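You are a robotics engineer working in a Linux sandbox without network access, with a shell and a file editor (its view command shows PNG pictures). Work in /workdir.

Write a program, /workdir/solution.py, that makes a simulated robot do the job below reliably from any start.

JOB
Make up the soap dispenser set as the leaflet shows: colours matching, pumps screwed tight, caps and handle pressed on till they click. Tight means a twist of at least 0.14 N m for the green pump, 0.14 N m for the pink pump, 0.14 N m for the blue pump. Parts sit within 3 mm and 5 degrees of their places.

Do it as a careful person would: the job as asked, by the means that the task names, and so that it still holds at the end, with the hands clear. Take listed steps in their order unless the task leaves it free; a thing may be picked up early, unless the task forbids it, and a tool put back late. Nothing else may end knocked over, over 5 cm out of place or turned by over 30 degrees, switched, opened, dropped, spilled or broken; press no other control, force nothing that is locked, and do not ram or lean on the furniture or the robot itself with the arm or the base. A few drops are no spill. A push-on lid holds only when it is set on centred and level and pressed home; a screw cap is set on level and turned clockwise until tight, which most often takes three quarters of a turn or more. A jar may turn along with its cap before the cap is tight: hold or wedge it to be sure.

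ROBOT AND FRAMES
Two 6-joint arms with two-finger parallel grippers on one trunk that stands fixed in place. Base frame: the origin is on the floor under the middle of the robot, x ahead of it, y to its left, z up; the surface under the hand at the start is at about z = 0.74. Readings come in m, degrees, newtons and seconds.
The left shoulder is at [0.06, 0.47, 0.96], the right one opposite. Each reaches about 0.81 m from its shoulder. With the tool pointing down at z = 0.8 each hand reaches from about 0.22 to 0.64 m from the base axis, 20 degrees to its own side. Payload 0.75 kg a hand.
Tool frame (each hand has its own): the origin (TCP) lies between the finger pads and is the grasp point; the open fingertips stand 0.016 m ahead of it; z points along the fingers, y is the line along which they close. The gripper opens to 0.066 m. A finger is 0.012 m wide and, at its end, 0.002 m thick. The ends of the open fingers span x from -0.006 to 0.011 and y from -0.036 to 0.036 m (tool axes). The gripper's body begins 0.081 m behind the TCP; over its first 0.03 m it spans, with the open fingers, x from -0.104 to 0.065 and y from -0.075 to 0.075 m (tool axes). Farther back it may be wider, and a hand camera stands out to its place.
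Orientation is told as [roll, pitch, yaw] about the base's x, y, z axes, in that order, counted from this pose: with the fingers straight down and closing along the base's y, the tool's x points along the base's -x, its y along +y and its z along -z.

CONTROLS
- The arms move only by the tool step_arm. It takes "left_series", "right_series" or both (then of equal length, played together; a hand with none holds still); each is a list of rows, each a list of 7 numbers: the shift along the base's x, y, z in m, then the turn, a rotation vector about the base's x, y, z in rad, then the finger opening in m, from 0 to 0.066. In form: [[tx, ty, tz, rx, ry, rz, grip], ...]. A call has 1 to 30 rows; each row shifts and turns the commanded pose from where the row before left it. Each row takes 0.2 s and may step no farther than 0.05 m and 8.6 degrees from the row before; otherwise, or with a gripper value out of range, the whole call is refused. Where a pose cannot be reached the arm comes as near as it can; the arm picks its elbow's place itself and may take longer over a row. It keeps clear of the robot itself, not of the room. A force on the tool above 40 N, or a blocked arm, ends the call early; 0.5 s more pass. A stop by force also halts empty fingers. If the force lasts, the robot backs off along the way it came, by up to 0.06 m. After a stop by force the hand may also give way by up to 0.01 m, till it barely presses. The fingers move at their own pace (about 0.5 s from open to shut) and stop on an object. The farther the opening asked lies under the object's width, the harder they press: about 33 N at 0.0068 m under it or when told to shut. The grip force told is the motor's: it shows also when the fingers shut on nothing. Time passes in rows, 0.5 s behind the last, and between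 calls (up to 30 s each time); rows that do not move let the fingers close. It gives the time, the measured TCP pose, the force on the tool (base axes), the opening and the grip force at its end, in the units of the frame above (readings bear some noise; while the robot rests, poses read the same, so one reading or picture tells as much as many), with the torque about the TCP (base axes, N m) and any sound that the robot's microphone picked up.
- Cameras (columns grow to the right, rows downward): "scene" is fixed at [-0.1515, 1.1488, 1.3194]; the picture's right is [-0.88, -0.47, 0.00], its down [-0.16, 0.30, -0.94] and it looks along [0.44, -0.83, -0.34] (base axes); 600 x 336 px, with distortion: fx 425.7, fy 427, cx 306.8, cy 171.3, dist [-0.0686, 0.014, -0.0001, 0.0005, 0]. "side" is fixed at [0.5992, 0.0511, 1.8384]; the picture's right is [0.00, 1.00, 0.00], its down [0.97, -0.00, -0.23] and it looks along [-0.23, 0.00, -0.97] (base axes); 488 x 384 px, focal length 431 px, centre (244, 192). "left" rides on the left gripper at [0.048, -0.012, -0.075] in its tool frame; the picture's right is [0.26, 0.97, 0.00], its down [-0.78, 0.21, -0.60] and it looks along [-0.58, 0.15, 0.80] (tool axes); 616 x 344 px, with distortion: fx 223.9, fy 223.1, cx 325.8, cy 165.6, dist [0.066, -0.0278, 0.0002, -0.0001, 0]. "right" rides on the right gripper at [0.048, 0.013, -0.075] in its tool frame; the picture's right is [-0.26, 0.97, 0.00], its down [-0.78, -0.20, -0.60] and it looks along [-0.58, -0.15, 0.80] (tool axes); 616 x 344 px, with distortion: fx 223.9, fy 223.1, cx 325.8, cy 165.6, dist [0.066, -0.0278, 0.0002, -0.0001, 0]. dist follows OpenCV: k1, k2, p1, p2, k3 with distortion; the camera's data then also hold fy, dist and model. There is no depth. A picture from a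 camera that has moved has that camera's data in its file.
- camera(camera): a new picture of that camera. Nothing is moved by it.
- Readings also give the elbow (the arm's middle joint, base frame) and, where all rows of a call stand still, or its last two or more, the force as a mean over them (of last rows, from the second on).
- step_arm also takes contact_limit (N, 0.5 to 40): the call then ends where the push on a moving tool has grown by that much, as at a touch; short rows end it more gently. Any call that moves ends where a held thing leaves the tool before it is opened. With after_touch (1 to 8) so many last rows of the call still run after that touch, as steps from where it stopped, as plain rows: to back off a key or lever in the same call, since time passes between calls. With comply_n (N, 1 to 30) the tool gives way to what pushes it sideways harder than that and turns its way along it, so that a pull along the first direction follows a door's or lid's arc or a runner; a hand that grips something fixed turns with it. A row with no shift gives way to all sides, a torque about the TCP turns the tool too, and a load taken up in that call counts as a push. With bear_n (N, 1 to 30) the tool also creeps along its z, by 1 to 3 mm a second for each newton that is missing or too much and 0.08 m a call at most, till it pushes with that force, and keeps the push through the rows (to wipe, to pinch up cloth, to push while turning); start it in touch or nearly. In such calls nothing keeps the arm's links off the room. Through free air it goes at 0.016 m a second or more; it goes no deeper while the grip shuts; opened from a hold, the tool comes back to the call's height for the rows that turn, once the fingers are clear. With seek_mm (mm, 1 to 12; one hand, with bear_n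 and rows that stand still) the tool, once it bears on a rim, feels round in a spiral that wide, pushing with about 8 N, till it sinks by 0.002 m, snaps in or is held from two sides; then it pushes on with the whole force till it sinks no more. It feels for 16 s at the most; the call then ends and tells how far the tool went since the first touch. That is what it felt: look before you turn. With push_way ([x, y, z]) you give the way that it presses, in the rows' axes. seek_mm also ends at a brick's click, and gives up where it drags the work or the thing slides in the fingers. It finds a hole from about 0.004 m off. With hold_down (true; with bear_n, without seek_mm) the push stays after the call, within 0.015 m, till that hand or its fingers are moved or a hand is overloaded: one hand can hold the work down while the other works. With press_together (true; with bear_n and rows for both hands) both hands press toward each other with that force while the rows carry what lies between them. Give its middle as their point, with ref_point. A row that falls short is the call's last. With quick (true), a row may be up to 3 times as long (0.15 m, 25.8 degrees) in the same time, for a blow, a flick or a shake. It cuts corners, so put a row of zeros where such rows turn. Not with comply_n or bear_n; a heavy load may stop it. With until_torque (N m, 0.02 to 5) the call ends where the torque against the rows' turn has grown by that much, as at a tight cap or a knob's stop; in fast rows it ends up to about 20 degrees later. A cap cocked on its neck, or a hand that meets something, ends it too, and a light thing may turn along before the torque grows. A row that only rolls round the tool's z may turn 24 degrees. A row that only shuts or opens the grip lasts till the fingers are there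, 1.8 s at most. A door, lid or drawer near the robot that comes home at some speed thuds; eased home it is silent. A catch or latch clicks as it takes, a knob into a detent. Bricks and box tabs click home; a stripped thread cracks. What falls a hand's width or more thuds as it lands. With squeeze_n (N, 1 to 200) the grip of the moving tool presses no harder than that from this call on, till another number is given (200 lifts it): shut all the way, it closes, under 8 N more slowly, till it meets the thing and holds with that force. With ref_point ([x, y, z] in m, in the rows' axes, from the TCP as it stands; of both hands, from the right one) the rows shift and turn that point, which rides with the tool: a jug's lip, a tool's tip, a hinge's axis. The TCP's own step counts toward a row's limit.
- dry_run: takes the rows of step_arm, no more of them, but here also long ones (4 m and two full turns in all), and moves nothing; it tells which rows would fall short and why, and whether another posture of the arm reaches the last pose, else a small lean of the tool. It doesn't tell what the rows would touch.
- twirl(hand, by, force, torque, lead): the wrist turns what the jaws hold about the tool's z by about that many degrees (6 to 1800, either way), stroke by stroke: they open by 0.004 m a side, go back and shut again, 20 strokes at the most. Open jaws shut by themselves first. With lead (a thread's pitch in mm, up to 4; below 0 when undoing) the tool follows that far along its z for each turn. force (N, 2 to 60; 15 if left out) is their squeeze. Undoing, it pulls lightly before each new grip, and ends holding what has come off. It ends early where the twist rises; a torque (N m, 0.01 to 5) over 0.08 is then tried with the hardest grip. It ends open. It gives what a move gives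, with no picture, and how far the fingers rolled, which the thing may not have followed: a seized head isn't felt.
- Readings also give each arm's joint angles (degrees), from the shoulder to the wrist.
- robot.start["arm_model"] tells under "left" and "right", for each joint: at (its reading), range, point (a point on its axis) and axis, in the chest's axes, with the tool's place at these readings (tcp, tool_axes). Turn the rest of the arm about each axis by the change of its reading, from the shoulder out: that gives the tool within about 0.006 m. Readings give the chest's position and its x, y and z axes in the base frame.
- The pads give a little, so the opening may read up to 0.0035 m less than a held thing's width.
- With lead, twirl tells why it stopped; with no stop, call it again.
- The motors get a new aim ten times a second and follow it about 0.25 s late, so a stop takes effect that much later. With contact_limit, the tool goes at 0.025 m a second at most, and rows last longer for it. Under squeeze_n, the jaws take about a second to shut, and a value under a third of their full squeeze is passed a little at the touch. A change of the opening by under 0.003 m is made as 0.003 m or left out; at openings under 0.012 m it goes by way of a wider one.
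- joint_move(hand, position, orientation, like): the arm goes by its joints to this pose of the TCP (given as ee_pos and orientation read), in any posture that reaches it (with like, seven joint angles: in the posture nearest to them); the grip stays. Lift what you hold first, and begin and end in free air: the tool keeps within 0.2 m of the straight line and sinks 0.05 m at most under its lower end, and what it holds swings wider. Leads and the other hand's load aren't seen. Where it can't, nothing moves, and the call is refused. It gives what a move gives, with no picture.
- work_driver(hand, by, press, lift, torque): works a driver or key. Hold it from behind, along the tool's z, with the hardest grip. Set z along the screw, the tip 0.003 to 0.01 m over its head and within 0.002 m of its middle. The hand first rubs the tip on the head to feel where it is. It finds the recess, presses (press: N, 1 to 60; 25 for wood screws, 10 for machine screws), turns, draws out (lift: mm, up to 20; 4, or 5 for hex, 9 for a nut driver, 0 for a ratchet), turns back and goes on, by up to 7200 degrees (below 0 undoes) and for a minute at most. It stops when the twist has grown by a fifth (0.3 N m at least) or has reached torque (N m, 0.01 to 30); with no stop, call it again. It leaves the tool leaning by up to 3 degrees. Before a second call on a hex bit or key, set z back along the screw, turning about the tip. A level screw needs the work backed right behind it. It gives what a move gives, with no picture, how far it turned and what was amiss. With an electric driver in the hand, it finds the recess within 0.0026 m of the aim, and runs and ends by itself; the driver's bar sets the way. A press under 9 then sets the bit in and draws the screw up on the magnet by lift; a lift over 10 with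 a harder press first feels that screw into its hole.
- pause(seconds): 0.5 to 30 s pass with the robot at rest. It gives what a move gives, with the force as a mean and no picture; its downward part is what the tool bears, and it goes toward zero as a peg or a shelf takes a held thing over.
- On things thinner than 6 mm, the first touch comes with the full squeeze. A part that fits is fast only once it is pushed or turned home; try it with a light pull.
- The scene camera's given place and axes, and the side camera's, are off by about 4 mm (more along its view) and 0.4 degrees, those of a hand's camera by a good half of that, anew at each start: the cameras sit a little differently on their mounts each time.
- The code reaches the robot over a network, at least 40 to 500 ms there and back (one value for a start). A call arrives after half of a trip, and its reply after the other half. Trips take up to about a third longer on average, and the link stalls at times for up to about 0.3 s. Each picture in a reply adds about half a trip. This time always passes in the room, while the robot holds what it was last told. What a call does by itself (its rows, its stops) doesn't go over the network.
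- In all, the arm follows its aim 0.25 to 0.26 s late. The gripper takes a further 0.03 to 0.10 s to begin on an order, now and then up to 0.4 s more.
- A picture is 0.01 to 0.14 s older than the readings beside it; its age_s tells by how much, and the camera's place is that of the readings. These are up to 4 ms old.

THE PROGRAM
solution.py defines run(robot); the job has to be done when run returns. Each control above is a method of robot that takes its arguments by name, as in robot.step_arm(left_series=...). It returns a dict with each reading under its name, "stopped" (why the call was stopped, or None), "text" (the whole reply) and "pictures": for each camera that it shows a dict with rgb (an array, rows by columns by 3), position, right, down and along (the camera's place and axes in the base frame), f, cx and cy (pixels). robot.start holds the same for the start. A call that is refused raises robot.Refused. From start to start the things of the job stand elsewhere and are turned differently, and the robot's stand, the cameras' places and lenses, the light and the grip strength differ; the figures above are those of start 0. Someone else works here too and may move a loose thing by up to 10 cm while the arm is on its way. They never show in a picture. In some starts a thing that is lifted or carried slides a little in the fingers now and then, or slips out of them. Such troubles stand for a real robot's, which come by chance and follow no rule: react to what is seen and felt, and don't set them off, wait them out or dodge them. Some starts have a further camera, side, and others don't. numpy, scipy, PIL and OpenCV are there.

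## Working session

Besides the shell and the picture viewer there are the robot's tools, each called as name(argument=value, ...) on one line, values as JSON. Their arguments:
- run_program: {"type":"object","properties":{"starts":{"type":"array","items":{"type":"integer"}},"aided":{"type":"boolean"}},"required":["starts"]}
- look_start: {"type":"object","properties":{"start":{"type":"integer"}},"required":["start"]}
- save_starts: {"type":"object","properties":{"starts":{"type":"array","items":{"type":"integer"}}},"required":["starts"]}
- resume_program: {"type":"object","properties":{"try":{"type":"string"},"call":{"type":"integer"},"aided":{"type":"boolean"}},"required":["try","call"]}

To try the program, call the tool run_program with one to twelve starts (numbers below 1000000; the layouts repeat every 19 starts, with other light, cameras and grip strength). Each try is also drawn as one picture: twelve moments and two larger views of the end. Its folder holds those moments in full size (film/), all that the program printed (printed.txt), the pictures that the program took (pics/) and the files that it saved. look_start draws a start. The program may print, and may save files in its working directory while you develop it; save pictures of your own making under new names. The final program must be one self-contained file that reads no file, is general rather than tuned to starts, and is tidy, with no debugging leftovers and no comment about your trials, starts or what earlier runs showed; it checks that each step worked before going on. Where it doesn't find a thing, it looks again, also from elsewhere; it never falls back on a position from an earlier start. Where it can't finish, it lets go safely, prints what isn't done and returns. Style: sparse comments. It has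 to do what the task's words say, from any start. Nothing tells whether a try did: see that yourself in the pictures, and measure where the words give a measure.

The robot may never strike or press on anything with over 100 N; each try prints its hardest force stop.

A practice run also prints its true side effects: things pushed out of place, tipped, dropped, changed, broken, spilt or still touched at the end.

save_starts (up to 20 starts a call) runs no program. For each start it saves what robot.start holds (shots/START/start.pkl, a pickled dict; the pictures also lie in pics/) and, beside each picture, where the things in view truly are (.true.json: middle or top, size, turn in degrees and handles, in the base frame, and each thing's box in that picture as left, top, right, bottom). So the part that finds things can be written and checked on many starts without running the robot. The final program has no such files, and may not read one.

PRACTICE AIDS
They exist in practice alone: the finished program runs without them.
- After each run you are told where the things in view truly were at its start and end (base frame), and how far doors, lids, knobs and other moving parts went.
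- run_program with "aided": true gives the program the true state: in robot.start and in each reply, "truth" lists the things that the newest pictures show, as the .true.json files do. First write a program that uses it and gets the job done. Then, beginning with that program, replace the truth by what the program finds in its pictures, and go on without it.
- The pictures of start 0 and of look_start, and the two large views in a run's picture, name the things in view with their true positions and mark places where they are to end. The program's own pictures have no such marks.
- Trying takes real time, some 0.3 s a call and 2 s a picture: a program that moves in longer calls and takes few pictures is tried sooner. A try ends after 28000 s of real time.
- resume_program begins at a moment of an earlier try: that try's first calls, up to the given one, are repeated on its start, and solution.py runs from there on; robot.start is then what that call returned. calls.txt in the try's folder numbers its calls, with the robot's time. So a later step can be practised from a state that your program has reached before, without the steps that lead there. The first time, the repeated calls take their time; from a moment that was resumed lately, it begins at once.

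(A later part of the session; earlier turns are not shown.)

```bash
cd /workdir && ls && wc -l dev/*.py && cat dev/p9z_steps.py
```

```text
build.sh
cams.pkl
dev
dev_025
dev_027
dev_028
e1.py
e2.py
ed.py
ja.pkl
ja.py
ja2.py
k0.py
ks.py
ksall.sh
lg.sh
lib.py
lo.sh
m1.png
m2.png
mont.py
mounts.pkl
off.py
old
pics
plot.py
rp.py
runs
shots
solution.py
start0
t1.py
t10.py
t11.py
t12.py
t13.py
t14.py
t15.py
t2.py
t20.py
t21.py
t22.py
t23.py
t24.py
t25.py
t26.py
t27.py
t28.py
t29.py
t3.py
t30.py
t31.py
t32.py
t32b.py
t33.py
t34.py
t35.py
t36.py
t37.py
t38.py
t38b.py
t39.py
t4.py
t40.py
t41.py
t42.py
t5.py
t6.py
t7.py
t8.py
t9.py
tr.py
tt.py
v0.py
viz.py
    32 dev/base0.py
    28 dev/kin0.py
   179 dev/p1_kin.py
   110 dev/p2_arm.py
    99 dev/p3_shape.py
   108 dev/p4_parts.py
   214 dev/p5_view.py
   339 dev/p6_world.py
   179 dev/p7_move.py
    34 dev/p8_dbg.py
   426 dev/p9_job.py
   408 dev/p9z_steps.py
     3 dev/x1.py
    11 dev/x_common.py
     8 dev/xc.py
  2178 total


# ---------------------------------------------------------------- the job

BOSS, STROKE = 31.5 * MM, 330 * DEG
LABEL_HALF, AZIMUTHS = 57 * DEG, np.arange(180) * 2 * DEG
# The ticket goes in leaning toward the robot, since the fingers find no room beside the bottles.
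SLANTS = [pose(np.array([0.3, 0, 7.5]) * MM) @ turn(EY, -angle * DEG) for angle in (7, 9)]
# For each side that the ticket may lean or hang to: where shut fingers stop to right it, and their run-up (mm).
POKES = np.array([[(-5.3, 0, 40), (-7, 0, 0)], [(8.7, 27, 47), (6, 0, 0)], [(0, 34, 40), (0, 16, 0)], [(0, -34, 40), (0, -16, 0)]])


class Job(Handler):
    """The steps of the leaflet. Each can be begun again after any Trouble."""

    def __init__(self, world):
        super().__init__(world)
        self.clicks = 0

    @property
    def clicked(self):
        """Whether a click has been heard in this step."""
        return self.world.link.clicks > self.clicks

    def bring(self, thing, poses):
        """Get a part over one of these poses, given in its seat's frame. Returns the hand and that pose."""
        parent, seat = self.world.seat(thing)
        poses = [seat @ T for T in poses]
        goals = [parent.place() @ T for T in poses]
        self.empty_hands(thing)
        hand = thing.parent if thing.parent in self.world.hands else self.pick(thing, goals)
        dither = self.random.normal(0, 0.2 * MM * max(self.attempt - 1, 0), 3) * (1, 1, 0)
        return hand, pose(dither) @ self.carry(hand, thing, parent, poses)

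    def off_seat(self, thing):
        """A part's pose in the frame of its seat."""
        parent, seat = self.world.seat(thing)
        return inv(parent.place() @ seat) @ thing.place()

    def is_set_in(self, thing):
        T = self.off_seat(thing)
        return thing.parent not in self.world.hands and norm(T[:3, 3] * (2, 1.5, 1)) < 0.012 and lean(T) < 20 * DEG

    def enter(self, hand, thing, T, point=np.zeros(3), touching=False):
        """Lower the held part past T, where a point of it may catch on a rim; if it does, rub till it slips in."""
        self.line(hand, self.tool_for(hand, thing, raised(T, -5 * MM)), 2.5 * MM, touching)
        for radius in (2.5 * MM, 4 * MM, 5.5 * MM, None):
            self.check_hold(hand)
            miss = apply(T, point) - apply(thing.place(), point)
            dbg('enter', thing.name, -miss / MM, hand.reading('wrist_force'))  # DBG
            if miss[2] > 2.3 * MM or self.clicked:
                return
            if radius:
                hand.rub(apply(inv(hand.place()) @ thing.place(), point), np.r_[0.8 * miss[:2], -1.5 * MM], radius)
        self.back_off(hand, thing)

    def lower(self, hand, thing, T, slack):
        """Bring the held part on to T, or back off if it stays higher than the slack."""
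        self.line(hand, self.tool_for(hand, thing, T), 2.5 * MM, True)
        self.check_hold(hand)
        dbg('lower', thing.name, (thing.place() - T)[:3, 3] / MM, hand.reading('wrist_force'))  # DBG
        if thing.place()[2, 3] - T[2, 3] > slack and not self.clicked:
            self.back_off(hand, thing)

    def back_off(self, hand, thing):
        hand.relax()
        self.withdraw(hand, max(0.8 * HOVER[thing.kind] - self.off_seat(thing)[2, 3], 0.012))
        raise Trouble(f"the {thing.name} does not go in")

    def confirm(self, thing, hands, proud=0.0):
        """See that a part stands on its seat, or about this far proud of it."""
        parent, seat = self.world.seat(thing)
        seat = raised(seat, proud) @ turn(EZ, heading(inv(parent.place()) @ thing.place()) * (thing.kind == "pump"))
        self.stir()
        thing.put(parent, seat, spread((0.3, 0.3, 3), (1, 1, 0)))
        seen = self.look(*hands)
        height = (thing.place() - parent.place() @ seat)[2, 3]
        dbg('confirm', thing.name, seen[thing], round(height / MM, 1)); dbg_truth(self.world, thing, self.world.carrier)  # DBG
        thing.put(parent, raised(seat, np.clip(height, -proud, proud)), spread((0.1, 0.1, 0.3), (0.2, 0.2, 0)))
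        return well_seen(seen, thing) and abs(height) < 2.5 * MM + proud

    def sits(self, thing, hand, proud=0.0):
        """Confirm a part, from two sides if need be."""
        if self.confirm(thing, [hand], proud):
            return True
        with suppress(Trouble):
            self.withdraw(hand, 0.03)
        self.watch(self.other(hand), apply(thing.place(), thing.skin))
        return self.confirm(thing, self.world.hands, proud)

    def insist(self, thing, hand, proud=0.0):
        """A part that is not seen in its place counts as loose again."""
        if not self.sits(thing, hand, proud):
            thing.attach(self.world.board)
            thing.loosen(spread(5, 8))
            if not well_seen(self.world.fit(self.shots), thing):
                self.missing[thing] = [thing.place()]
            raise Trouble(f"the {thing.name} is not in its place")

    def fit_bottle(self, bottle):
        hand, goal = self.bring(bottle, TURNS)
        self.align(hand, bottle, raised(goal, HOLE_DEPTH + 4 * MM), 0.9 * MM)
        self.enter(hand, bottle, raised(goal, HOLE_DEPTH - 6 * MM))
        self.lower(hand, bottle, raised(goal, -2 * MM), 9 * MM)
        self.release(hand, bottle, self.world.board, 0.03)
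        self.insist(bottle, hand)

    def fit_pump(self, pump):
        bottle = self.world.bottles[pump.colour]
        if not self.is_set_in(pump):
            hand, goal = self.bring(pump, TURNS)
            self.align(hand, pump, raised(goal, 0.097), 3.5 * MM, EZ * -77 * MM)
            self.align(hand, pump, raised(goal, 0.036), 2.5 * MM)
            local = inv(bottle.place()) @ goal
            self.measure(hand, pump, 1, 2)
            goal = bottle.place() @ local
            self.align(hand, pump, raised(goal, 0.017), 0.8 * MM)
            self.enter(hand, pump, raised(goal, 12.5 * MM))
            self.lower(hand, pump, raised(goal, -2 * MM), THREAD + 6 * MM)
            self.release(hand, pump, bottle, 0.055)
        hand = self.nearest(pump.place()[:3, 3])
        self.visit(hand, self.over_boss(hand, pump, -STROKE / 2, 0.042), 0.05)
        self.insist(pump, hand, THREAD)
        sweep = [np.r_[hand.q[:5], roll] for roll in HEADINGS]
        if self.clearance(hand, sweep, [], sinks=(0, -0.05)).min() < 0.06:
            self.park(self.other(hand))
        for angle in (STROKE, STROKE, 130 * DEG):
            self.turn_pump(hand, pump, -STROKE / 2, angle, 16)
            tight = angle < STROKE and self.tighten(hand, pump)
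            self.leave_boss(hand, 0.011 if angle == STROKE else 0.044)
        if not self.sits(pump, hand) or not tight:
            raise Trouble(f"the {pump.name} is not tight")
        self.face_label(hand, pump)

    def over_boss(self, hand, pump, roll, height):
        """Upright, with the fingertips this high over the collar and the last joint at roll."""
        point = pump.place()[:3, 3] + EZ * (COLLAR + 5 * MM + height)
        x, y, _ = point - hand.chain.shoulder
        yaw = np.arctan2(y, x) - roll - hand.belief.x[hand.joint_slots][5]
        return self.within_reach(hand, pose(point, facing(yaw)) @ pose(-PINCH))

    def turn_pump(self, hand, pump, roll, angle, newtons):
        """One stroke. The jaws hold the boss, so that the fingertips can bear on the collar below it."""
        hand.opening = 0.046
        if abs(roll - hand.q[5]) > 5 * DEG:
            hand.spin(roll - hand.q[5], 22 * DEG)
        for height in (1.5 * MM, 3.5 * MM, 0, 5.5 * MM):
            self.settle(hand, self.over_boss(hand, pump, roll, height + 1.5 * MM), 1.1 * MM, PINCH, 6)
            hand.grip(0)
            dbg('boss', hand.width, (apply(hand.place(), PINCH) - pump.place()[:3, 3]) / MM)  # DBG
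            if abs(hand.width - BOSS) < 3.5 * MM:
                break
            self.leave_boss(hand)
        else:
            raise Trouble(f"the {pump.name} could not be gripped")
        if newtons:
            hand.push(newtons)
        hand.spin(angle, 12 * DEG, True, force=-EZ * newtons)
        pump.local = pump.local @ turn(EZ, -angle)
        pump.local[2, 3] = max(PUMP_SEAT, pump.local[2, 3] - THREAD * abs(angle) / (720 * DEG))
        dbg('turned', (apply(hand.place(), PINCH) - pump.place()[:3, 3]) / MM, hand.reading('wrist_force'), dbg_rel(self.world, pump))  # DBG

    def leave_boss(self, hand, rise=0.011):
        hand.relax()
        hand.grip(0.046)
        self.withdraw(hand, rise)

    def tighten(self, hand, pump):
        """Press the bottle down and cant it in its hole so that it sticks, and turn till the twist stops the hand."""
        carrier, upright, stops = self.world.carrier.place(), hand.q, 0
        homeward = carrier[:3, 1] * (1 if (inv(carrier) @ self.world.board.place())[1, 3] > 0 else -1)
        pivot = pose(apply(pump.parent.place(), EZ * HOLE_DEPTH / 2))
        for side in (homeward, -homeward):
            canted = hand.solve(pivot @ turn(np.cross(EZ, side), 2 * DEG) @ inv(pivot) @ hand.place(), 3 * DEG)
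            if canted is not None and (canted[2] > 45 * DEG or side[1] * hand.sign > 0):
                break
        else:
            side, canted = hand.sign * carrier[:3, 1], upright
        force = 7 * side - 28 * EZ
        while stops < 2 and hand.q[5] < STROKE / 2 - 25 * DEG:
            hand.push(28)
            hand.follow(np.linspace(hand.goal, np.r_[canted[:5], hand.goal[5]], 4)[1:], True, force=force)
            hand.spin(min(60 * DEG, STROKE / 2 - hand.q[5]), 3 * DEG, True, force=force, rest=0, until_torque=0.25)
            stops += "torque" in str(hand.link.read["stopped"])
            dbg('wedge', bool(hand.link.read["stopped"]), hand.q[5] // DEG, dbg_rel(self.world, pump))  # DBG
        pump.local = pump.local @ turn(EZ, upright[5] - hand.q[5])
        hand.follow(np.linspace(hand.q, np.r_[upright[:5], hand.q[5]], 4), True)
        return stops > 0

    def label_votes(self, hand, pump, yaw):
        """Look at the bottle. For each azimuth: above zero where the label shows, below where the bare bottle does."""
        bottle, out = pump.parent, np.c_[np.cos(AZIMUTHS), np.sin(AZIMUTHS), 0 * AZIMUTHS]
        T = pose(pump.place()[:3, 3] + EZ * 0.07, facing(heading(bottle.place()) + yaw)) @ pose(EX * 0.06 - PINCH)
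        self.visit(hand, self.within_reach(hand, T), OPEN)
        self.stir()
        self.look(hand)
        view, camera = self.shots[0].view, self.shots[0].camera
        points = apply(bottle.place(), out * 24.7 * MM + np.linspace(50, 70, 5)[:, None, None] * EZ * MM).reshape(-1, 3)
        toward = out[:, :2] @ unit(apply(inv(bottle.place()), camera[:3, 3])[:2]) > np.cos(45 * DEG)
        toward &= out[:, 0] < -np.cos(71 * DEG)  # farther round, the next bottle tints the label
        white = np.clip((0.21 - sample(view.saturation, view.project(camera, points))) / 0.04, -1, 1)
        votes = white * self.visible(view, camera, points, self.world.placed())
        dbg('votes', ''.join('#+ -.'[int(np.clip(2.5 - 2.5 * v, 0, 4))] for v in (toward * votes.reshape(5, -1).mean(0))[40:141]))  # DBG
        return toward * votes.reshape(5, -1).mean(0)

    def face_label(self, hand, pump):
        """Look for an edge of the label from the front left and right, and turn the label to the front."""
        covers = np.abs(wrap(AZIMUTHS[:, None] - AZIMUTHS)) < LABEL_HALF
        for _ in range(5):
            score = np.zeros(len(AZIMUTHS))
            for side in (hand.sign, -hand.sign):
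                score += covers @ self.label_votes(hand, pump, -side * 45 * DEG)
                odds = np.exp(score - score.max())
                middle = np.angle(odds * covers[odds.argmax()] @ np.exp(1j * AZIMUTHS))
                doubt = np.sqrt(odds @ wrap(AZIMUTHS - middle) ** 2 / odds.sum())
                dbg('label', round(wrap(middle - np.pi) / DEG), round(doubt / DEG), dbg_rel(self.world, pump))  # DBG
                if doubt < 6 * DEG:
                    break
            angle = wrap(middle - np.pi)
            if abs(angle) < 3.5 * DEG:
                return
            angle += 2 * np.pi * (angle < STROKE - 2 * np.pi)
            roll = np.clip(hand.q[5], -STROKE / 2 - min(angle, 0), STROKE / 2 - max(angle, 0))
            self.visit(hand, self.over_boss(hand, pump, roll, 0.042), 0.05)
            self.turn_pump(hand, pump, roll, angle, 0)
            self.leave_boss(hand, 0.044)
        print(f"The label of the {pump.parent.name} may not face the front.")

    def press(self, hand, forces):
        """Push down ever harder till the part clicks."""
        for newtons in forces:
            if not self.clicked and hand.reading("wrist_force")[2] < 32:
                hand.push(newtons)
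                dbg('press', newtons, hand.place()[:3, 3] / MM, hand.reading('wrist_force'), hand.width)  # DBG

    def press_top(self, thing):
        """Press a part that stands in place home with the fingertips. Returns the hand."""
        top = apply(thing.place(), EZ * thing.skin[:, 2].max())
        hand = self.nearest(top)
        T = pose(top + EZ * 5 * MM, facing(heading(self.world.carrier.place()) - hand.sign * 90 * DEG)) @ pose(-PINCH)
        self.visit(hand, self.within_reach(hand, raised(T, 0.025)), thing.solids[0].radius)
        self.settle(hand, self.within_reach(hand, raised(T, 5 * MM)), MM, PINCH)
        self.line(hand, raised(hand.place(), -8 * MM), 2.5 * MM)
        self.press(hand, (10, 17, 23, 28, 33, 38))
        hand.relax()
        self.withdraw(hand, 0.03)
        hand.grip(OPEN)
        return hand

    def snap_on(self, thing):
        """Press a part that has been set on home: in the grip, and failing that from above."""
        hand = thing.parent if thing.parent in self.world.hands else self.nearest(thing.place()[:3, 3])
        if self.held(hand):
            self.press(hand, (9, 16, 22) if abs(hand.place()[2, 1]) < 0.5 else ())
            self.release(hand, thing, self.world.board, 0.045)
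        if not self.clicked:
            self.insist(thing, hand, 3.5 * MM)
            hand = self.press_top(thing)
        if not self.clicked:
            raise Trouble(f"the {thing.name} has not clicked home")
        if not self.sits(thing, hand):
            print(f"The {thing.name} has clicked, but does not show well in its place.")

    def fit_cap(self, cap):
        if not self.clicked:
            hand, goal = self.bring(cap, TURNS)
            past_nozzle = pose(self.world.pumps[cap.colour].place()[:3, 0] * -2.3 * MM) @ goal
            self.align(hand, cap, raised(past_nozzle, 0.037), 0.9 * MM)
            self.enter(hand, cap, raised(past_nozzle, 0.03))
            self.lower(hand, cap, raised(goal, 0.013), 7 * MM)
            self.enter(hand, cap, raised(goal, 7.3 * MM))
        self.snap_on(cap)

    def fit_ticket(self, ticket):
        if not self.is_set_in(ticket):
            self.slot_ticket(ticket)
        hand = self.nearest(ticket.place()[:3, 3])
        for _ in range(4):
            T = self.see_ticket(hand, ticket)
            if lean(T) < (2.5 + self.attempt) * DEG and T[2, 3] < 2.5 * MM:
                return
            self.poke_ticket(hand, *max(POKES, key=lambda poke: unit(poke[1]) @ (T[0, 2], T[2, 1], 0)))
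        raise Trouble("the ticket does not stand straight")

    def slot_ticket(self, ticket):
        """One corner goes into the slot and on to its end; let go, the ticket then drops in."""
        hand, goal = self.bring(ticket, SLANTS)
        corner = leading_corner(inv(ticket.place()) @ hand.place())
        onward = self.world.carrier.place()[:3, :3] @ unit(corner)
        short = pose(-6 * MM * onward) @ goal
        self.align(hand, ticket, pose((-2 * MM, 0, 0.026)) @ short, np.array([2, 4]) * MM, corner)
        self.align(hand, ticket, raised(short, 10 * MM), np.array([0.7, 3]) * MM, corner)
        self.enter(hand, ticket, raised(short, 6 * MM), corner)
        for _ in range(3):
            sink = apply(self.off_seat(ticket), corner)[2] - SLANTS[0][2, 3]
            self.line(hand, pose(8 * MM * onward - sink * EZ) @ hand.place(), 2.5 * MM)
            self.measure(hand, ticket, 0.7, 3)
            near, far = apply(self.off_seat(ticket), [corner, -corner])
            dbg('corners', near / MM, far / MM, hand.reading('wrist_force'))  # DBG
            if near[2] > SLOT_DEPTH - 2.5 * MM or abs(near[0]) > 3.5 * MM or abs(far[0]) > 5 * MM:
                self.back_off(hand, ticket)
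            if abs(far[1]) < 36 * MM:
                break
        ticket.attach(self.world.board)
        hand.grip(7 * MM)
        self.line(hand, pose(goal[:3, 2] * (0.03, 0, 0.03)) @ hand.place())
        ticket.put(*self.world.seat(ticket), np.zeros(6))

    def at_slot(self, point):
        """The pinch at a point given in millimetres from the ticket's seat, with the hand leaning away from the caps."""
        carrier, seat = self.world.seat(self.world.ticket)
        return carrier.place() @ seat @ pose(np.array(point) * MM, facing(0, 25 * DEG)) @ pose(-PINCH)

    def see_ticket(self, hand, ticket):
        """The ticket's pose in the frame of its seat: standing in the slot, or hanging on either end of it."""
        carrier, seat = self.world.seat(ticket)
        self.visit(hand, self.at_slot((-14, 0, 75)), OPEN)
        self.stir()
        ticket.attach(carrier)
        starts = [raised(seat, abs(side) * 7 * MM) @ turn(EX, side * 12 * DEG) for side in (0, 1, -1)]
        seen = self.world.best_fit(ticket, [self.world.shoot(hand)], starts, spread((0.3, 1.5, 0.4), (3, 4, 0.3)))
        dbg('ticket', seen[ticket], self.off_seat(ticket)[:3, 3] / MM, self.off_seat(ticket)[:2, 2] / DEG); dbg_truth(self.world, ticket)  # DBG
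        if not well_seen(seen, ticket):
            self.lose(ticket)
            raise Trouble("the ticket is not in its slot")
        return self.off_seat(ticket)

    def poke_ticket(self, hand, stop, run_up):
        start = self.at_slot(stop + run_up)
        self.visit(hand, raised(start, 0.025), MM)
        self.settle(hand, start, MM, PINCH)
        self.line(hand, self.at_slot(stop), 1.5 * MM)
        self.line(hand, start, 3 * MM)
        self.withdraw(hand, 0.02)

    def fit_handle(self, handle):
        if not self.clicked:
            hand, goal = self.bring(handle, TURNS[::12])
            self.align(hand, handle, raised(goal, HOLE_DEPTH + 4 * MM), 0.8 * MM)
            self.enter(hand, handle, raised(goal, HOLE_DEPTH - 2 * MM))
            self.lower(hand, handle, raised(goal, 2 * MM), 8 * MM)
        self.snap_on(handle)

    def persist(self, step, thing):
        """Try a step again after trouble, every third time with a new grasp."""
        self.clicks = self.world.link.clicks
        for self.attempt in range(9):
            try:
                for hand in self.world.hands:
                    self.check_hold(hand)
                self.find_missing()
                if self.attempt % 3 == 0 and not self.clicked:
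                    self.empty_hands()
                return step(thing)
            except Trouble as trouble:
                dbg('TROUBLE', self.world.link.calls, trouble)  # DBG
                last = trouble
        raise last

    def inspect(self, parts):
        """Look the set over from two sides; returns the parts that do not show in their places."""
        for hand in self.world.hands:
            self.watch(hand, np.vstack([apply(part.place(), part.skin[::4]) for part in parts]))
        self.stir()
        seen = self.world.fit([self.world.shoot(hand) for hand in self.world.hands])
        return [part for part in parts if seen[part][0] > 24 and not well_seen(seen, part, 0.4)]

    def empty_hands(self, keep=None):
        for hand in self.world.hands:
            thing = self.held(hand)
            if thing in (None, keep):
                continue
            for stand in self.stands(thing)[:6]:
                with suppress(Trouble):
                    if self.held(hand):
                        self.set_down(hand, thing, stand)
            if self.held(hand):
                self.put_away(hand, thing)

    def clear_hands(self):
        """Put down what is held, and draw both hands back."""
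        for hand in self.world.hands:
            try:
                self.empty_hands()
                self.park(hand)
            except Trouble as trouble:
                print(f"Not parked: {trouble}.")


def run(robot):
    world = World(Link(robot))
    job = Job(world)
    steps = ([(job.fit_bottle, bottle) for bottle in world.bottles.values()]
             + [(job.fit_pump, pump) for pump in world.pumps.values()]
             + [(job.fit_cap, cap) for cap in world.caps.values()]
             + [(job.fit_ticket, world.ticket), (job.fit_handle, world.handle)])
    parts = [thing for _, thing in steps]
    try:
        job.survey()
        while steps:
            dbg_save(job, steps[0][1].name)  # DBG
            job.persist(*steps[0])
            del steps[0]
        amiss = ", ".join(thing.name for thing in job.inspect(parts))
        print(f"Not seen in place at the end: {amiss}." if amiss else "The set is made up.")
    except Trouble as trouble:
        print(f"Stopped: {trouble}. Not done: {', '.join(thing.name for _, thing in steps)}.")
    job.clear_hands()
```

```bash
cd /workdir && cat dev/p9_job.py
```

```text
# ---------------------------------------------------------------- finding

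HEADINGS = np.arange(24) * 15 * DEG
# Survey views: the point looked at (y toward the hand's own side), heading and tilt.
SURVEYS = [[(0.44, 0.06, -30, 0), (0.64, 0.22, -5, 6), (0.4, 0.33, 0, 0)],
           [(0.32, 0.1, -50, -5), (0.5, 0.36, 60, 0), (0.52, 0.5, 0, 0)]]


def well_seen(seen, thing, share=0.5):
    due, met = seen[thing]
    return met >= max(share * thing.typical * due, 8)


class Finder(Mover):
    """Takes the hands' cameras to where they are needed."""

    def __init__(self, world):
        super().__init__(world)
        self.missing, self.shots = {}, []

    def visit(self, hand, T, opening=None):
        """Travel, after sending the other hand home if it is in the way."""
        q = hand.solve(T)
        if q is not None and self.clearance(hand, [q], [], sinks=(0, -0.04))[0] > 0.04:
            with suppress(Trouble):
                return self.travel(hand, T, opening)
        self.park(self.other(hand))
        self.travel(hand, T, opening)

    def survey(self):
        world, shots = self.world, []
        fresh = world.belief.x.copy(), world.belief.P.copy()
        for hand in world.hands:
            self.park(hand)
        for views in SURVEYS:
            for hand in world.hands:
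                for x, y, yaw, tilt in views:
                    target = np.array([x, hand.sign * y, 0.75])
                    self.travel(hand, self.gaze(hand, target, 0.44, hand.sign * yaw * DEG, tilt * DEG))
                    shots.append(world.shoot(hand))
            if world.take_stock(shots):
                break
            for thing in world.things:
                thing.forget()
            world.belief.x, world.belief.P = fresh
        else:
            raise Trouble("the board with the carrier was not found")
        for thing in (*world.bottles.values(), *world.caps.values()):
            self.scout(thing, shots)

    def look(self, *hands):
        """Take pictures, update the belief and note the loose parts that are not where they were."""
        self.shots, carrier = [self.world.shoot(hand) for hand in hands], self.world.carrier
        seen = self.world.fit(self.shots)
        tallies = [(thing, *seen[thing], 24, 0.28) for thing in seen if thing.kind not in ("ticket", "carrier")]
        loaded = np.sum([seen[thing] for thing in seen if thing.rides_on(carrier)], 0)
        for thing, due, met, enough, share in tallies + [(carrier, *seen[carrier], 60, 0.6), (carrier, *loaded, 60, 0.3)]:
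            if thing.parent is self.world.board and due > enough and met < share * thing.typical * due:
                dbg('MISSING', thing.name)  # DBG
                self.missing[thing] = [thing.place()]
        if carrier in self.missing:
            raise Trouble("the carrier has been moved")
        return seen

    def find_missing(self):
        for thing, guesses in list(self.missing.items()):
            self.scout(thing, self.shots, guesses)
            if thing is self.world.carrier and norm((thing.place() - guesses[0])[:3, 3]) < 4 * MM:
                thing.typical *= 0.7
            dbg_truth(self.world, thing)  # DBG
            del self.missing[thing]

    def visible(self, view, camera, points, placed):
        eye = camera[:3, 3]
        _, depth = cast(placed, eye, unit(points - eye))
        in_view = sample(cv2.erode(view.clear, np.ones((17, 17))), view.project(camera, points))
        return (depth > norm(points - eye) - 5 * MM) * in_view

    def scout(self, thing, shots, guesses=()):
        """Look for a part, each time from where most of the unseen ground shows, and first round the guessed poses."""
        world = self.world
        grid = np.mgrid[-0.13:0.3:0.03, -0.6:0.6:0.03, 0.02:0.03].reshape(3, -1).T
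        odds = np.where(np.abs(grid - (0.075, 0, 0)) < (0.18, 0.45, 1), 1, 0.2).min(1)
        spots = apply(world.board.place(), grid)
        odds = 0.01 * odds + sum(np.exp(-(norm(spots[:, :2] - T[:2, 3]) / 0.12) ** 2) for T in guesses)
        for _ in range(10):
            if any(world.locate(thing, shots[-count:], guesses) for count in (12, 2)[:(len(shots) + 1) // 2]):
                return
            thing.forget()
            placed, options = world.placed(), []
            unseen = odds * 0.15 ** sum(self.visible(shot.view, shot.camera, spots, placed) for shot in shots)
            for spot in self.random.choice(spots, 150, p=unseen / unseen.sum()):
                hand = world.hands[int(spot[1] < self.random.normal(0, 0.08))]
                T = self.gaze(hand, spot, *self.random.uniform((0.3, -2, -0.4), (0.45, 2, 0.6)))
                if T[2, 3] > 0.99 and not self.held(hand) and hand.solve(T, 4 * DEG) is not None:
                    options.append((unseen @ self.visible(hand.open_view, T @ hand.mount, spots, placed), hand, T))
            for _, hand, T in sorted(options, key=lambda option: -option[0])[:6]:
                try:
                    self.visit(hand, T, OPEN)
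                except Trouble:
                    continue
                shots.append(world.shoot(hand))
                world.fit(shots[-1:])
                break
        raise Trouble(f"the {thing.name} was not found")

    def watch(self, hand, targets, sink=0.0, crosswise=False):
        """Bring a free hand's camera to where it sees the targets from the side, clear of the other's way down."""
        other, obstacles, options = self.other(hand), self.obstacles(hand), []
        gap = other.width / 2 / MM
        fingers = [Box("none", (-12, 14), (s * gap, s * (gap + 14)), (-76, 14)) for s in (1, -1)]
        placed = self.world.placed() + [(None, box, other.place() @ box.place) for box in fingers]
        middle = targets.mean(0)
        last_sight = crosswise * unit((apply(hand.place(), hand.mount[:3, 3]) - middle)[:2])
        views = itertools.product((0.2, 0.25, 0.31, 0.38), HEADINGS, (25 * DEG, 42 * DEG))
        for T in [hand.place()] + [self.gaze(hand, middle, *view) for view in views]:
            q, camera = hand.solve(T, 3 * DEG), T @ hand.mount
            if q is not None and self.clearance(hand, [q], obstacles, OPEN, sinks=(0, sink))[0] > 0.035:
                way, sight = self.length(q, hand.q), camera[:3, 3] - middle
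                share = self.visible(hand.open_view, camera, targets, placed).mean() * (1 - (unit(sight[:2]) @ last_sight) ** 2)
                options.append((norm(sight) + 0.1 * unit(sight)[2] - 0.5 * share + 0.05 * way + 0.02 * (way > MM), T))
        for _, T in sorted(options, key=lambda option: option[0])[:4]:
            with suppress(Trouble):
                return self.travel(hand, T, OPEN)


# ---------------------------------------------------------------- picking and carrying

# How far a part is drawn up from where it stands, and from how high over its seat it is let down.
LIFT = {"bottle": 0.04, "pump": 0.088, "cap": 0.04, "ticket": 0.025, "handle": 0.04}
HOVER = {"bottle": 0.045, "pump": 0.108, "cap": 0.05, "ticket": 0.035, "handle": 0.045}
TURNS = [turn(EZ, angle) for angle in HEADINGS]
SPOTS = np.mgrid[-0.06:0.2:0.015, -0.4:0.4:0.015, 0:1].reshape(3, -1).T
# The tool's pose in the part's own frame, how thick the part is there, and how wide the jaws come.
Grasp = namedtuple("Grasp", "tool thick wide")
Family = namedtuple("Family", "cost grasps")


def grasp(spot, thick, yaw, tilt, roll=0):
    """From millimetres and degrees. The fingertips reach down to the spot and no lower."""
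    axes = facing(yaw * DEG, tilt * DEG)
    pinch = pose(-EZ * ((FINGER[0][:4] - PINCH) @ axes[2]).min(), axes)
    tool = pose(np.array(spot) * MM, about_y(roll * DEG)) @ pinch @ pose(-PINCH)
    return Grasp(tool, thick * MM, min((thick + 21) * MM, OPEN))


def grasp_families(kind):
    """Grasps that differ only by the part's symmetry, with their cost, the cheapest first."""
    if kind == "ticket":
        return [Family(3 * (tilt - 15), [grasp((0, side * 27, 34.5), 3, -side * 90, tilt)])
                for tilt in range(15, 40, 3) for side in (1, -1)]
    if kind == "handle":
        return ([Family(tilt, [grasp((0, 0, 168), 17.6, yaw, tilt)]) for tilt in range(0, 49, 8) for yaw in (90, -90)]
                + [Family(80 + abs(tilt), [grasp((-side * 6.3, 0, 180.5), 17.6, yaw, tilt, side * 90)])
                   for tilt in (0, 15, -15, 30, -30, 45) for yaw in (90, -90) for side in (1, -1)])
    tilts = (0, 5, 12, 22, 30, -15, 38, 45, 52, -28, 60, 75, -45, 90, 105, 120, 135) + (150, -135) * (kind == "cap")
    places = {"bottle": [(0, 95.5, 33.6), (140, 55, 49.4)], "pump": [(0, 3.7, 40.6)], "cap": [(0, 12, 35.6)]}[kind]
    return [Family(cost + max(tilt, -2 * tilt), [grasp((0, 0, height), thick, yaw, tilt) for yaw in HEADINGS / DEG])
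            for cost, height, thick in places for tilt in tilts]


def give(thing):
    """How a part moves as it is gripped: for the sake of reach, the ticket is tipped toward the robot in its stand."""
    return pose(EX * 2 * MM, about_y(-7 * DEG)) if thing.kind == "ticket" else pose()


def leading_corner(G):
    """The ticket's lower corner that is farther from the grasp G."""
    return -np.sign(G[1, 3]) * 34.8 * MM * EY


def attitude(thing, G):
    """How a part in the grasp G is turned to be set in: the ticket corner first, a round one with the jaws along y."""
    if thing.kind == "ticket":
        angle = np.clip(np.pi - lean(G) - 12 * DEG, 13 * DEG, 24 * DEG)
        return pose(leading_corner(G)) @ turn(EX, np.sign(G[1, 3]) * angle) @ pose(-leading_corner(G))
    return turn(EZ, np.arctan2(G[0, 1], G[1, 1]) if thing.kind in ROUND else 0)


class Handler(Finder):
    """Chooses grasps, picks parts up, carries them and sets them down."""

    def __init__(self, world):
        super().__init__(world)
        self.taken_from, self.taken_width = {}, {}
        self.attempt = 0  # choices grow more random with each failed attempt at a step

    def ease(self, hand, start, T, obstacles, width, strict=True):
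        """How awkward it is to come straight from start to T; infinite where it cannot be done."""
        postures = []
        for share in (1, 1 / 3, 0):
            postures.append(hand.solve(T + share * (start - T), 2.5 * DEG * strict))
            if postures[-1] is None or np.abs(postures[0] - postures[-1]).max() > 60 * DEG:
                return np.inf
        room = self.clearance(hand, postures, obstacles, width, sinks=()).min() / MM
        if room < (0 if strict else -4):
            return np.inf
        bend = min(q[2] for q in postures) / DEG
        wrist = np.abs(postures[-1][[3, 5]]).sum() / DEG
        return 2 * max(0, 10 - room) + 8 * max(0, 4 - room) + 0.6 * max(0, 58 - bend) + 2 * max(0, 36 - bend) + 0.05 * wrist

    def way_out(self, hand, thing, now, grip, obstacles):
        """Whether the hand can take the part away from now upward, or back along its fingers."""
        T, cargo = raised(now @ grip.tool, LIFT[thing.kind]), apply(inv(grip.tool), thing.skin)
        for way in (EZ, unit(EZ - T[:3, 2]), -T[:3, 2]):
            postures = [hand.solve(pose(way * far) @ T) for far in np.arange(1, 9) * 0.015]
            postures = [q for q in postures if q is not None]
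            if len(postures) > 2 and self.clearance(hand, postures, obstacles, grip.wide, cargo, ()).min() > 7 * MM:
                return True
        return False

    def grasps(self, thing, now):
        """For each family and hand, the easiest grasp that gets the part away from now, with both costs."""
        itself, now = [(solid, now @ solid.place) for solid in thing.solids], now @ give(thing)
        for family, hand in itertools.product(grasp_families(thing.kind), self.world.hands):
            around, costs = self.obstacles(hand, [thing]), []
            for grip in family.grasps:
                T = now @ grip.tool
                cost = self.ease(hand, drawn_back(T, LIFT[thing.kind]), T, around + itself, grip.wide)
                costs.append(cost + 60 * abs(T[2, 1]) + self.random.uniform(0, 10 * self.attempt))
            for index in np.argsort(costs)[:np.isfinite(costs).sum()]:
                if self.way_out(hand, thing, now, family.grasps[index], around):
                    yield family.cost, family.cost + costs[index], hand, family.grasps[index]
                    break

    def plan(self, thing, grasps, goals):
        """The hand and grasp that take the part to one of the goals most easily, or None."""
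        best, choice = np.inf, None
        for least, cost, hand, grip in grasps:
            if least >= best:
                break
            around = self.obstacles(hand, [thing])
            for goal in goals if cost < best else []:
                T = goal @ attitude(thing, grip.tool) @ grip.tool
                total = cost + self.ease(hand, raised(T, HOVER[thing.kind]), T, around, min(grip.thick * 1.4, 0.06))
                if total < best:
                    best, choice = total, (hand, grip)
        if choice: dbg('plan', thing.name, round(best), choice[0].side, 'tilt', round(180 - lean(choice[1].tool) / DEG), 'body' * (choice[1].thick > .045))  # DBG
        return choice

    def room(self, thing, points):
        """How far points in the board's frame are from all that stands on it, but for this part."""
        return np.min([solid.distance(apply(inv(T) @ self.world.board.place(), points))
                       for owner, solid, T in self.world.placed() if owner is not thing and solid.stuff != "board"], 0)

    def clearings(self, thing):
        """Free spots on the board, first those that both hands reach best."""
        world, chosen, free = self.world, [], self.room(thing, SPOTS + EZ * 0.025) > 0.055
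        far = np.max([norm(apply(world.board.place(), SPOTS) - hand.chain.shoulder) for hand in world.hands], 0)
        for index in np.argsort(far):
            if free[index] and all(norm(SPOTS[index] - spot) > 0.12 for spot in chosen):
                chosen.append(SPOTS[index])
        return chosen

    def stands(self, thing):
        """Places on the board to set a part down; each lists the poses that come to the same."""
        if thing.kind == "ticket":
            return [[pose(np.r_[TICKET_STAND, 0] * MM)]]
        if thing.kind == "pump":
            spots = np.array([(RACK_X, y, RACK_TOP) for y in RACK_Y]) * MM
            return [[pose(spot) @ T for T in TURNS] for spot in spots[self.room(thing, spots + EZ * 0.025) > 0.02]]
        lying = pose(-EX * thing.skin[:, 2].max() / 2) @ RESTS[thing.kind][0][0]
        if thing.kind == "handle":
            poses = np.array([pose(spot) @ T @ lying for spot in SPOTS[::5] for T in TURNS[::6]])
            points, slab = np.array([apply(T, thing.skin) for T in poses]), self.world.board.solids[0]
            on_board = slab.distance(points * (1, 1, 0) - slab.place[:3, 3]).max(1) < MM
            merit = np.minimum(self.room(thing, points).min(1) * on_board, 0.04) - 0.02 * norm((poses - thing.local)[:, :3, 3])
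            return [[poses[index]] for index in np.argsort(-merit)[:60] if merit[index] > 0.008]
        spots = self.clearings(thing)
        return ([[pose(spot) @ T for T in TURNS] for spot in spots[:5]]
                + [[pose(spot) @ T @ lying @ roll for roll in TURNS[::12]] for spot in spots[:4] for T in TURNS[::3]])

    def set_down(self, hand, thing, stand):
        board = self.world.board
        goal = self.carry(hand, thing, board, stand)
        self.align(hand, thing, raised(goal, LIFT[thing.kind]), 1.5 * MM)
        self.line(hand, self.tool_for(hand, thing, raised(goal, -2 * MM)), 4 * MM)
        self.release(hand, thing, board)
        self.world.lay(thing, min(stand, key=lambda T: norm(between(board.place() @ T, goal))), 3)

    def put_away(self, hand, thing):
        """Lower a part that may hang by its very top on to a free spot, or else on to what is below, and let go."""
        board = self.world.board
        slid = apply(thing.place(), thing.skin)[:, 2].max() - apply(hand.place(), PINCH)[2]
        thing.put(hand, inv(hand.place()) @ raised(thing.place(), -slid), np.zeros(6))
        points = apply(thing.place(), thing.skin)
        foot = np.r_[points.mean(0)[:2], points[:, 2].min() - 0.02]
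        for spot in self.clearings(thing):
            with suppress(Trouble):
                self.visit(hand, self.within_reach(hand, pose(apply(board.place(), spot) - foot) @ hand.place()))
                break
        height = apply(inv(board.place()) @ thing.place(), thing.skin)[:, 2].min() + slid
        self.line(hand, self.within_reach(hand, raised(hand.place(), -height)), 4 * MM, contact_limit=8)
        self.release(hand, thing, board)
        self.lose(thing)

    def lose(self, thing):
        """Note that a part has to be looked for: where it last was, where it came from and where it belongs."""
        parent, seat = self.world.seat(thing)
        self.missing[thing], self.shots = [thing.place(), self.taken_from[thing], parent.place() @ seat], []
        thing.forget()

    def stage(self, thing, goals):
        """Shift a part to a place from which a hand can take it to one of the goals, or clear the way to it."""
        world, handle = self.world, self.world.handle
        grasps = list(self.grasps(thing, thing.place()))
        for stand in self.stands(thing):
            stops = [world.board.place() @ T for T in stand]
            if self.plan(thing, grasps, stops) and self.plan(thing, self.grasps(thing, stops[0]), goals):
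                return self.set_down(self.pick(thing, stops), thing, stand)
        upright = handle.parent is world.board and lean(handle.place()) < 45 * DEG
        if thing is handle or not upright or norm((thing.place() - handle.place())[:2, 3]) > 0.22:
            raise Trouble(f"no hand can bring the {thing.name} to its place")
        self.stage(handle, [raised(world.carrier.place() @ T, FLOOR) for T in TURNS[::12]])

    def pick(self, thing, goals):
        """Take a part with a grasp that suits one of the goals, and lift it. Returns the hand."""
        higher = 0.0
        for attempt in range(7):
            self.find_missing()
            choice = self.plan(thing, self.grasps(thing, thing.place()), goals)
            if not choice:
                self.stage(thing, goals)
                continue
            hand, (G, thick, wide) = choice
            self.visit(hand, drawn_back(thing.place() @ give(thing) @ G, min(LIFT[thing.kind], 0.036)), wide)
            thing.loosen(spread((1.5, 1.5, 0), 0), pose(thing.place()[:3, 3]))
            share = 0.85 if thing.kind == "cap" and not attempt else 0.5
            if not well_seen(self.look(hand), thing, share) and thing.kind != "ticket":
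                self.missing[thing] = [thing.place()]
            dbg_truth(self.world, thing)  # DBG
            if self.missing:
                continue
            T = raised(thing.place() @ give(thing) @ G, higher)
            self.settle(hand, drawn_back(T, 0.016), 2.5 * MM, PINCH, 2)
            self.settle(hand, T, MM, PINCH, 6)
            hand.grip(0)
            dbg('gripped', thing.name, hand.width, hand.reading('gripper_force'), between(T, hand.place()) / spread(1, 1))  # DBG
            if not max(thick - 5.5 * MM, 0.7 * MM) < hand.width < thick + 2 * MM:
                higher += 1.5 * MM * np.sign(hand.width - thick)
                hand.grip(wide)
                self.withdraw(hand, 0.04)
                self.missing[thing], self.shots = [thing.place()], []
                continue
            self.taken_from[thing], self.taken_width[thing] = thing.place(), hand.width
            thing.attach(hand)
            thing.local = thing.local @ give(thing)
            thing.local[1, 3] -= apply(thing.local @ G, PINCH)[1]
            thing.loosen(spread(0.6, 1), hand.place() @ pose(PINCH))
            self.line(hand, raised(T, LIFT[thing.kind]))
            self.check_hold(hand)
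            return hand
        raise Trouble(f"the {thing.name} could not be gripped")

    def check_hold(self, hand):
        thing = self.held(hand)
        if thing and hand.width < 0.7 * MM:
            self.lose(thing)
            raise Trouble(f"the {thing.name} slipped out of the hand")
        if thing and hand.width < self.taken_width[thing] - 12 * MM:
            self.put_away(hand, thing)
            raise Trouble(f"the {thing.name} slid far in the fingers")

    def carry(self, hand, thing, parent, poses):
        """Bring the held part over the handiest of these poses on the parent; returns that pose as measured there."""
        G, around, hover = inv(thing.place()) @ hand.place(), self.obstacles(hand), HOVER[thing.kind]
        poses = poses @ attitude(thing, G)
        costs = [self.ease(hand, raised(T, hover), T, around, min(hand.width * 1.5, 0.06), False) for T in parent.place() @ poses @ G]
        if not np.isfinite(min(costs)):
            raise Trouble(f"the {thing.name} cannot be set down in this grasp")
        local = poses[np.argmin(costs)]
        self.visit(hand, raised(parent.place() @ local @ G, hover))
        foot = thing.skin[thing.skin[:, 2] < 10 * MM]
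        targets = np.vstack([apply(T, foot) for T in (thing.place(), raised(thing.place(), -hover / 2))])
        self.watch(self.other(hand), targets, hover)
        self.measure(hand, thing, 2.5, 4)
        if thing.kind == "handle" and parent is self.world.carrier:
            self.watch(self.other(hand), targets, hover, True)
            self.look(self.other(hand))
            dbg_truth(self.world, thing)  # DBG
        return parent.place() @ local

    def measure(self, hand, thing, shift, angle):
        """See how the part sits in the fingers; it may have slid by so many millimetres and degrees."""
        self.check_hold(hand)
        self.stir()
        sway = np.array([0.15, 1, 0.12] if thing.kind == "ticket" else [0.5, 1, 0.5])
        pinch = hand.place() @ pose(PINCH)
        swung = [pose(PINCH) @ turn(EY, swing * DEG) @ inv(pinch) @ thing.place() for swing in range(-30, 31, 15)]
        thing.loosen(spread((shift, 0.2, shift), angle * sway), pinch)
        seen = self.look(*self.world.hands)
        if not well_seen(seen, thing, 0.6):
            seen = self.world.best_fit(thing, self.shots, swung, spread((6, 0.5, 6), 8 * sway), pinch)
        dbg_truth(self.world, thing, self.world.carrier)  # DBG
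        if not well_seen(seen, thing):
            raise Trouble(f"the {thing.name} does not show in the fingers")

    def stir(self):
        """The carrier stands loose, and the bottles have play in it."""
        carrier = self.world.carrier
        carrier.loosen(spread((2, 2, 0), (0, 0, 0.8)))
        for bottle in self.world.bottles.values():
            if bottle.parent is carrier:
                bottle.put(carrier, bottle.local, spread((0.25, 0.25, 0.1), (0.2, 0.2, 0)))

    def tool_for(self, hand, thing, T):
        """The tool pose that brings the held part to T."""
        return T @ inv(thing.place()) @ hand.place()

    def align(self, hand, thing, T, tolerance, point=np.zeros(3)):
        self.settle(hand, self.tool_for(hand, thing, T), tolerance, apply(inv(hand.place()) @ thing.place(), point))

    def withdraw(self, hand, rise):
        self.line(hand, self.within_reach(hand, (raised if self.held(hand) else drawn_back)(hand.place(), rise)))

    def release(self, hand, thing, parent, rise=0.04):
        """Open as wide as there is room for, since a fingertip that brushes a thin cap can hook it."""
        hand.relax()
        around = self.obstacles(hand)
        thing.attach(parent)
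        widths = np.minimum(hand.width + np.arange(24, 8, -3) * MM, OPEN)
        hand.grip(max(widths, key=lambda width: min(self.clearance(hand, [hand.q], around, width, sinks=())[0], 2 * MM) + 0.05 * width))
        self.withdraw(hand, rise)
        thing.loosen(spread(1.5, 2))
```

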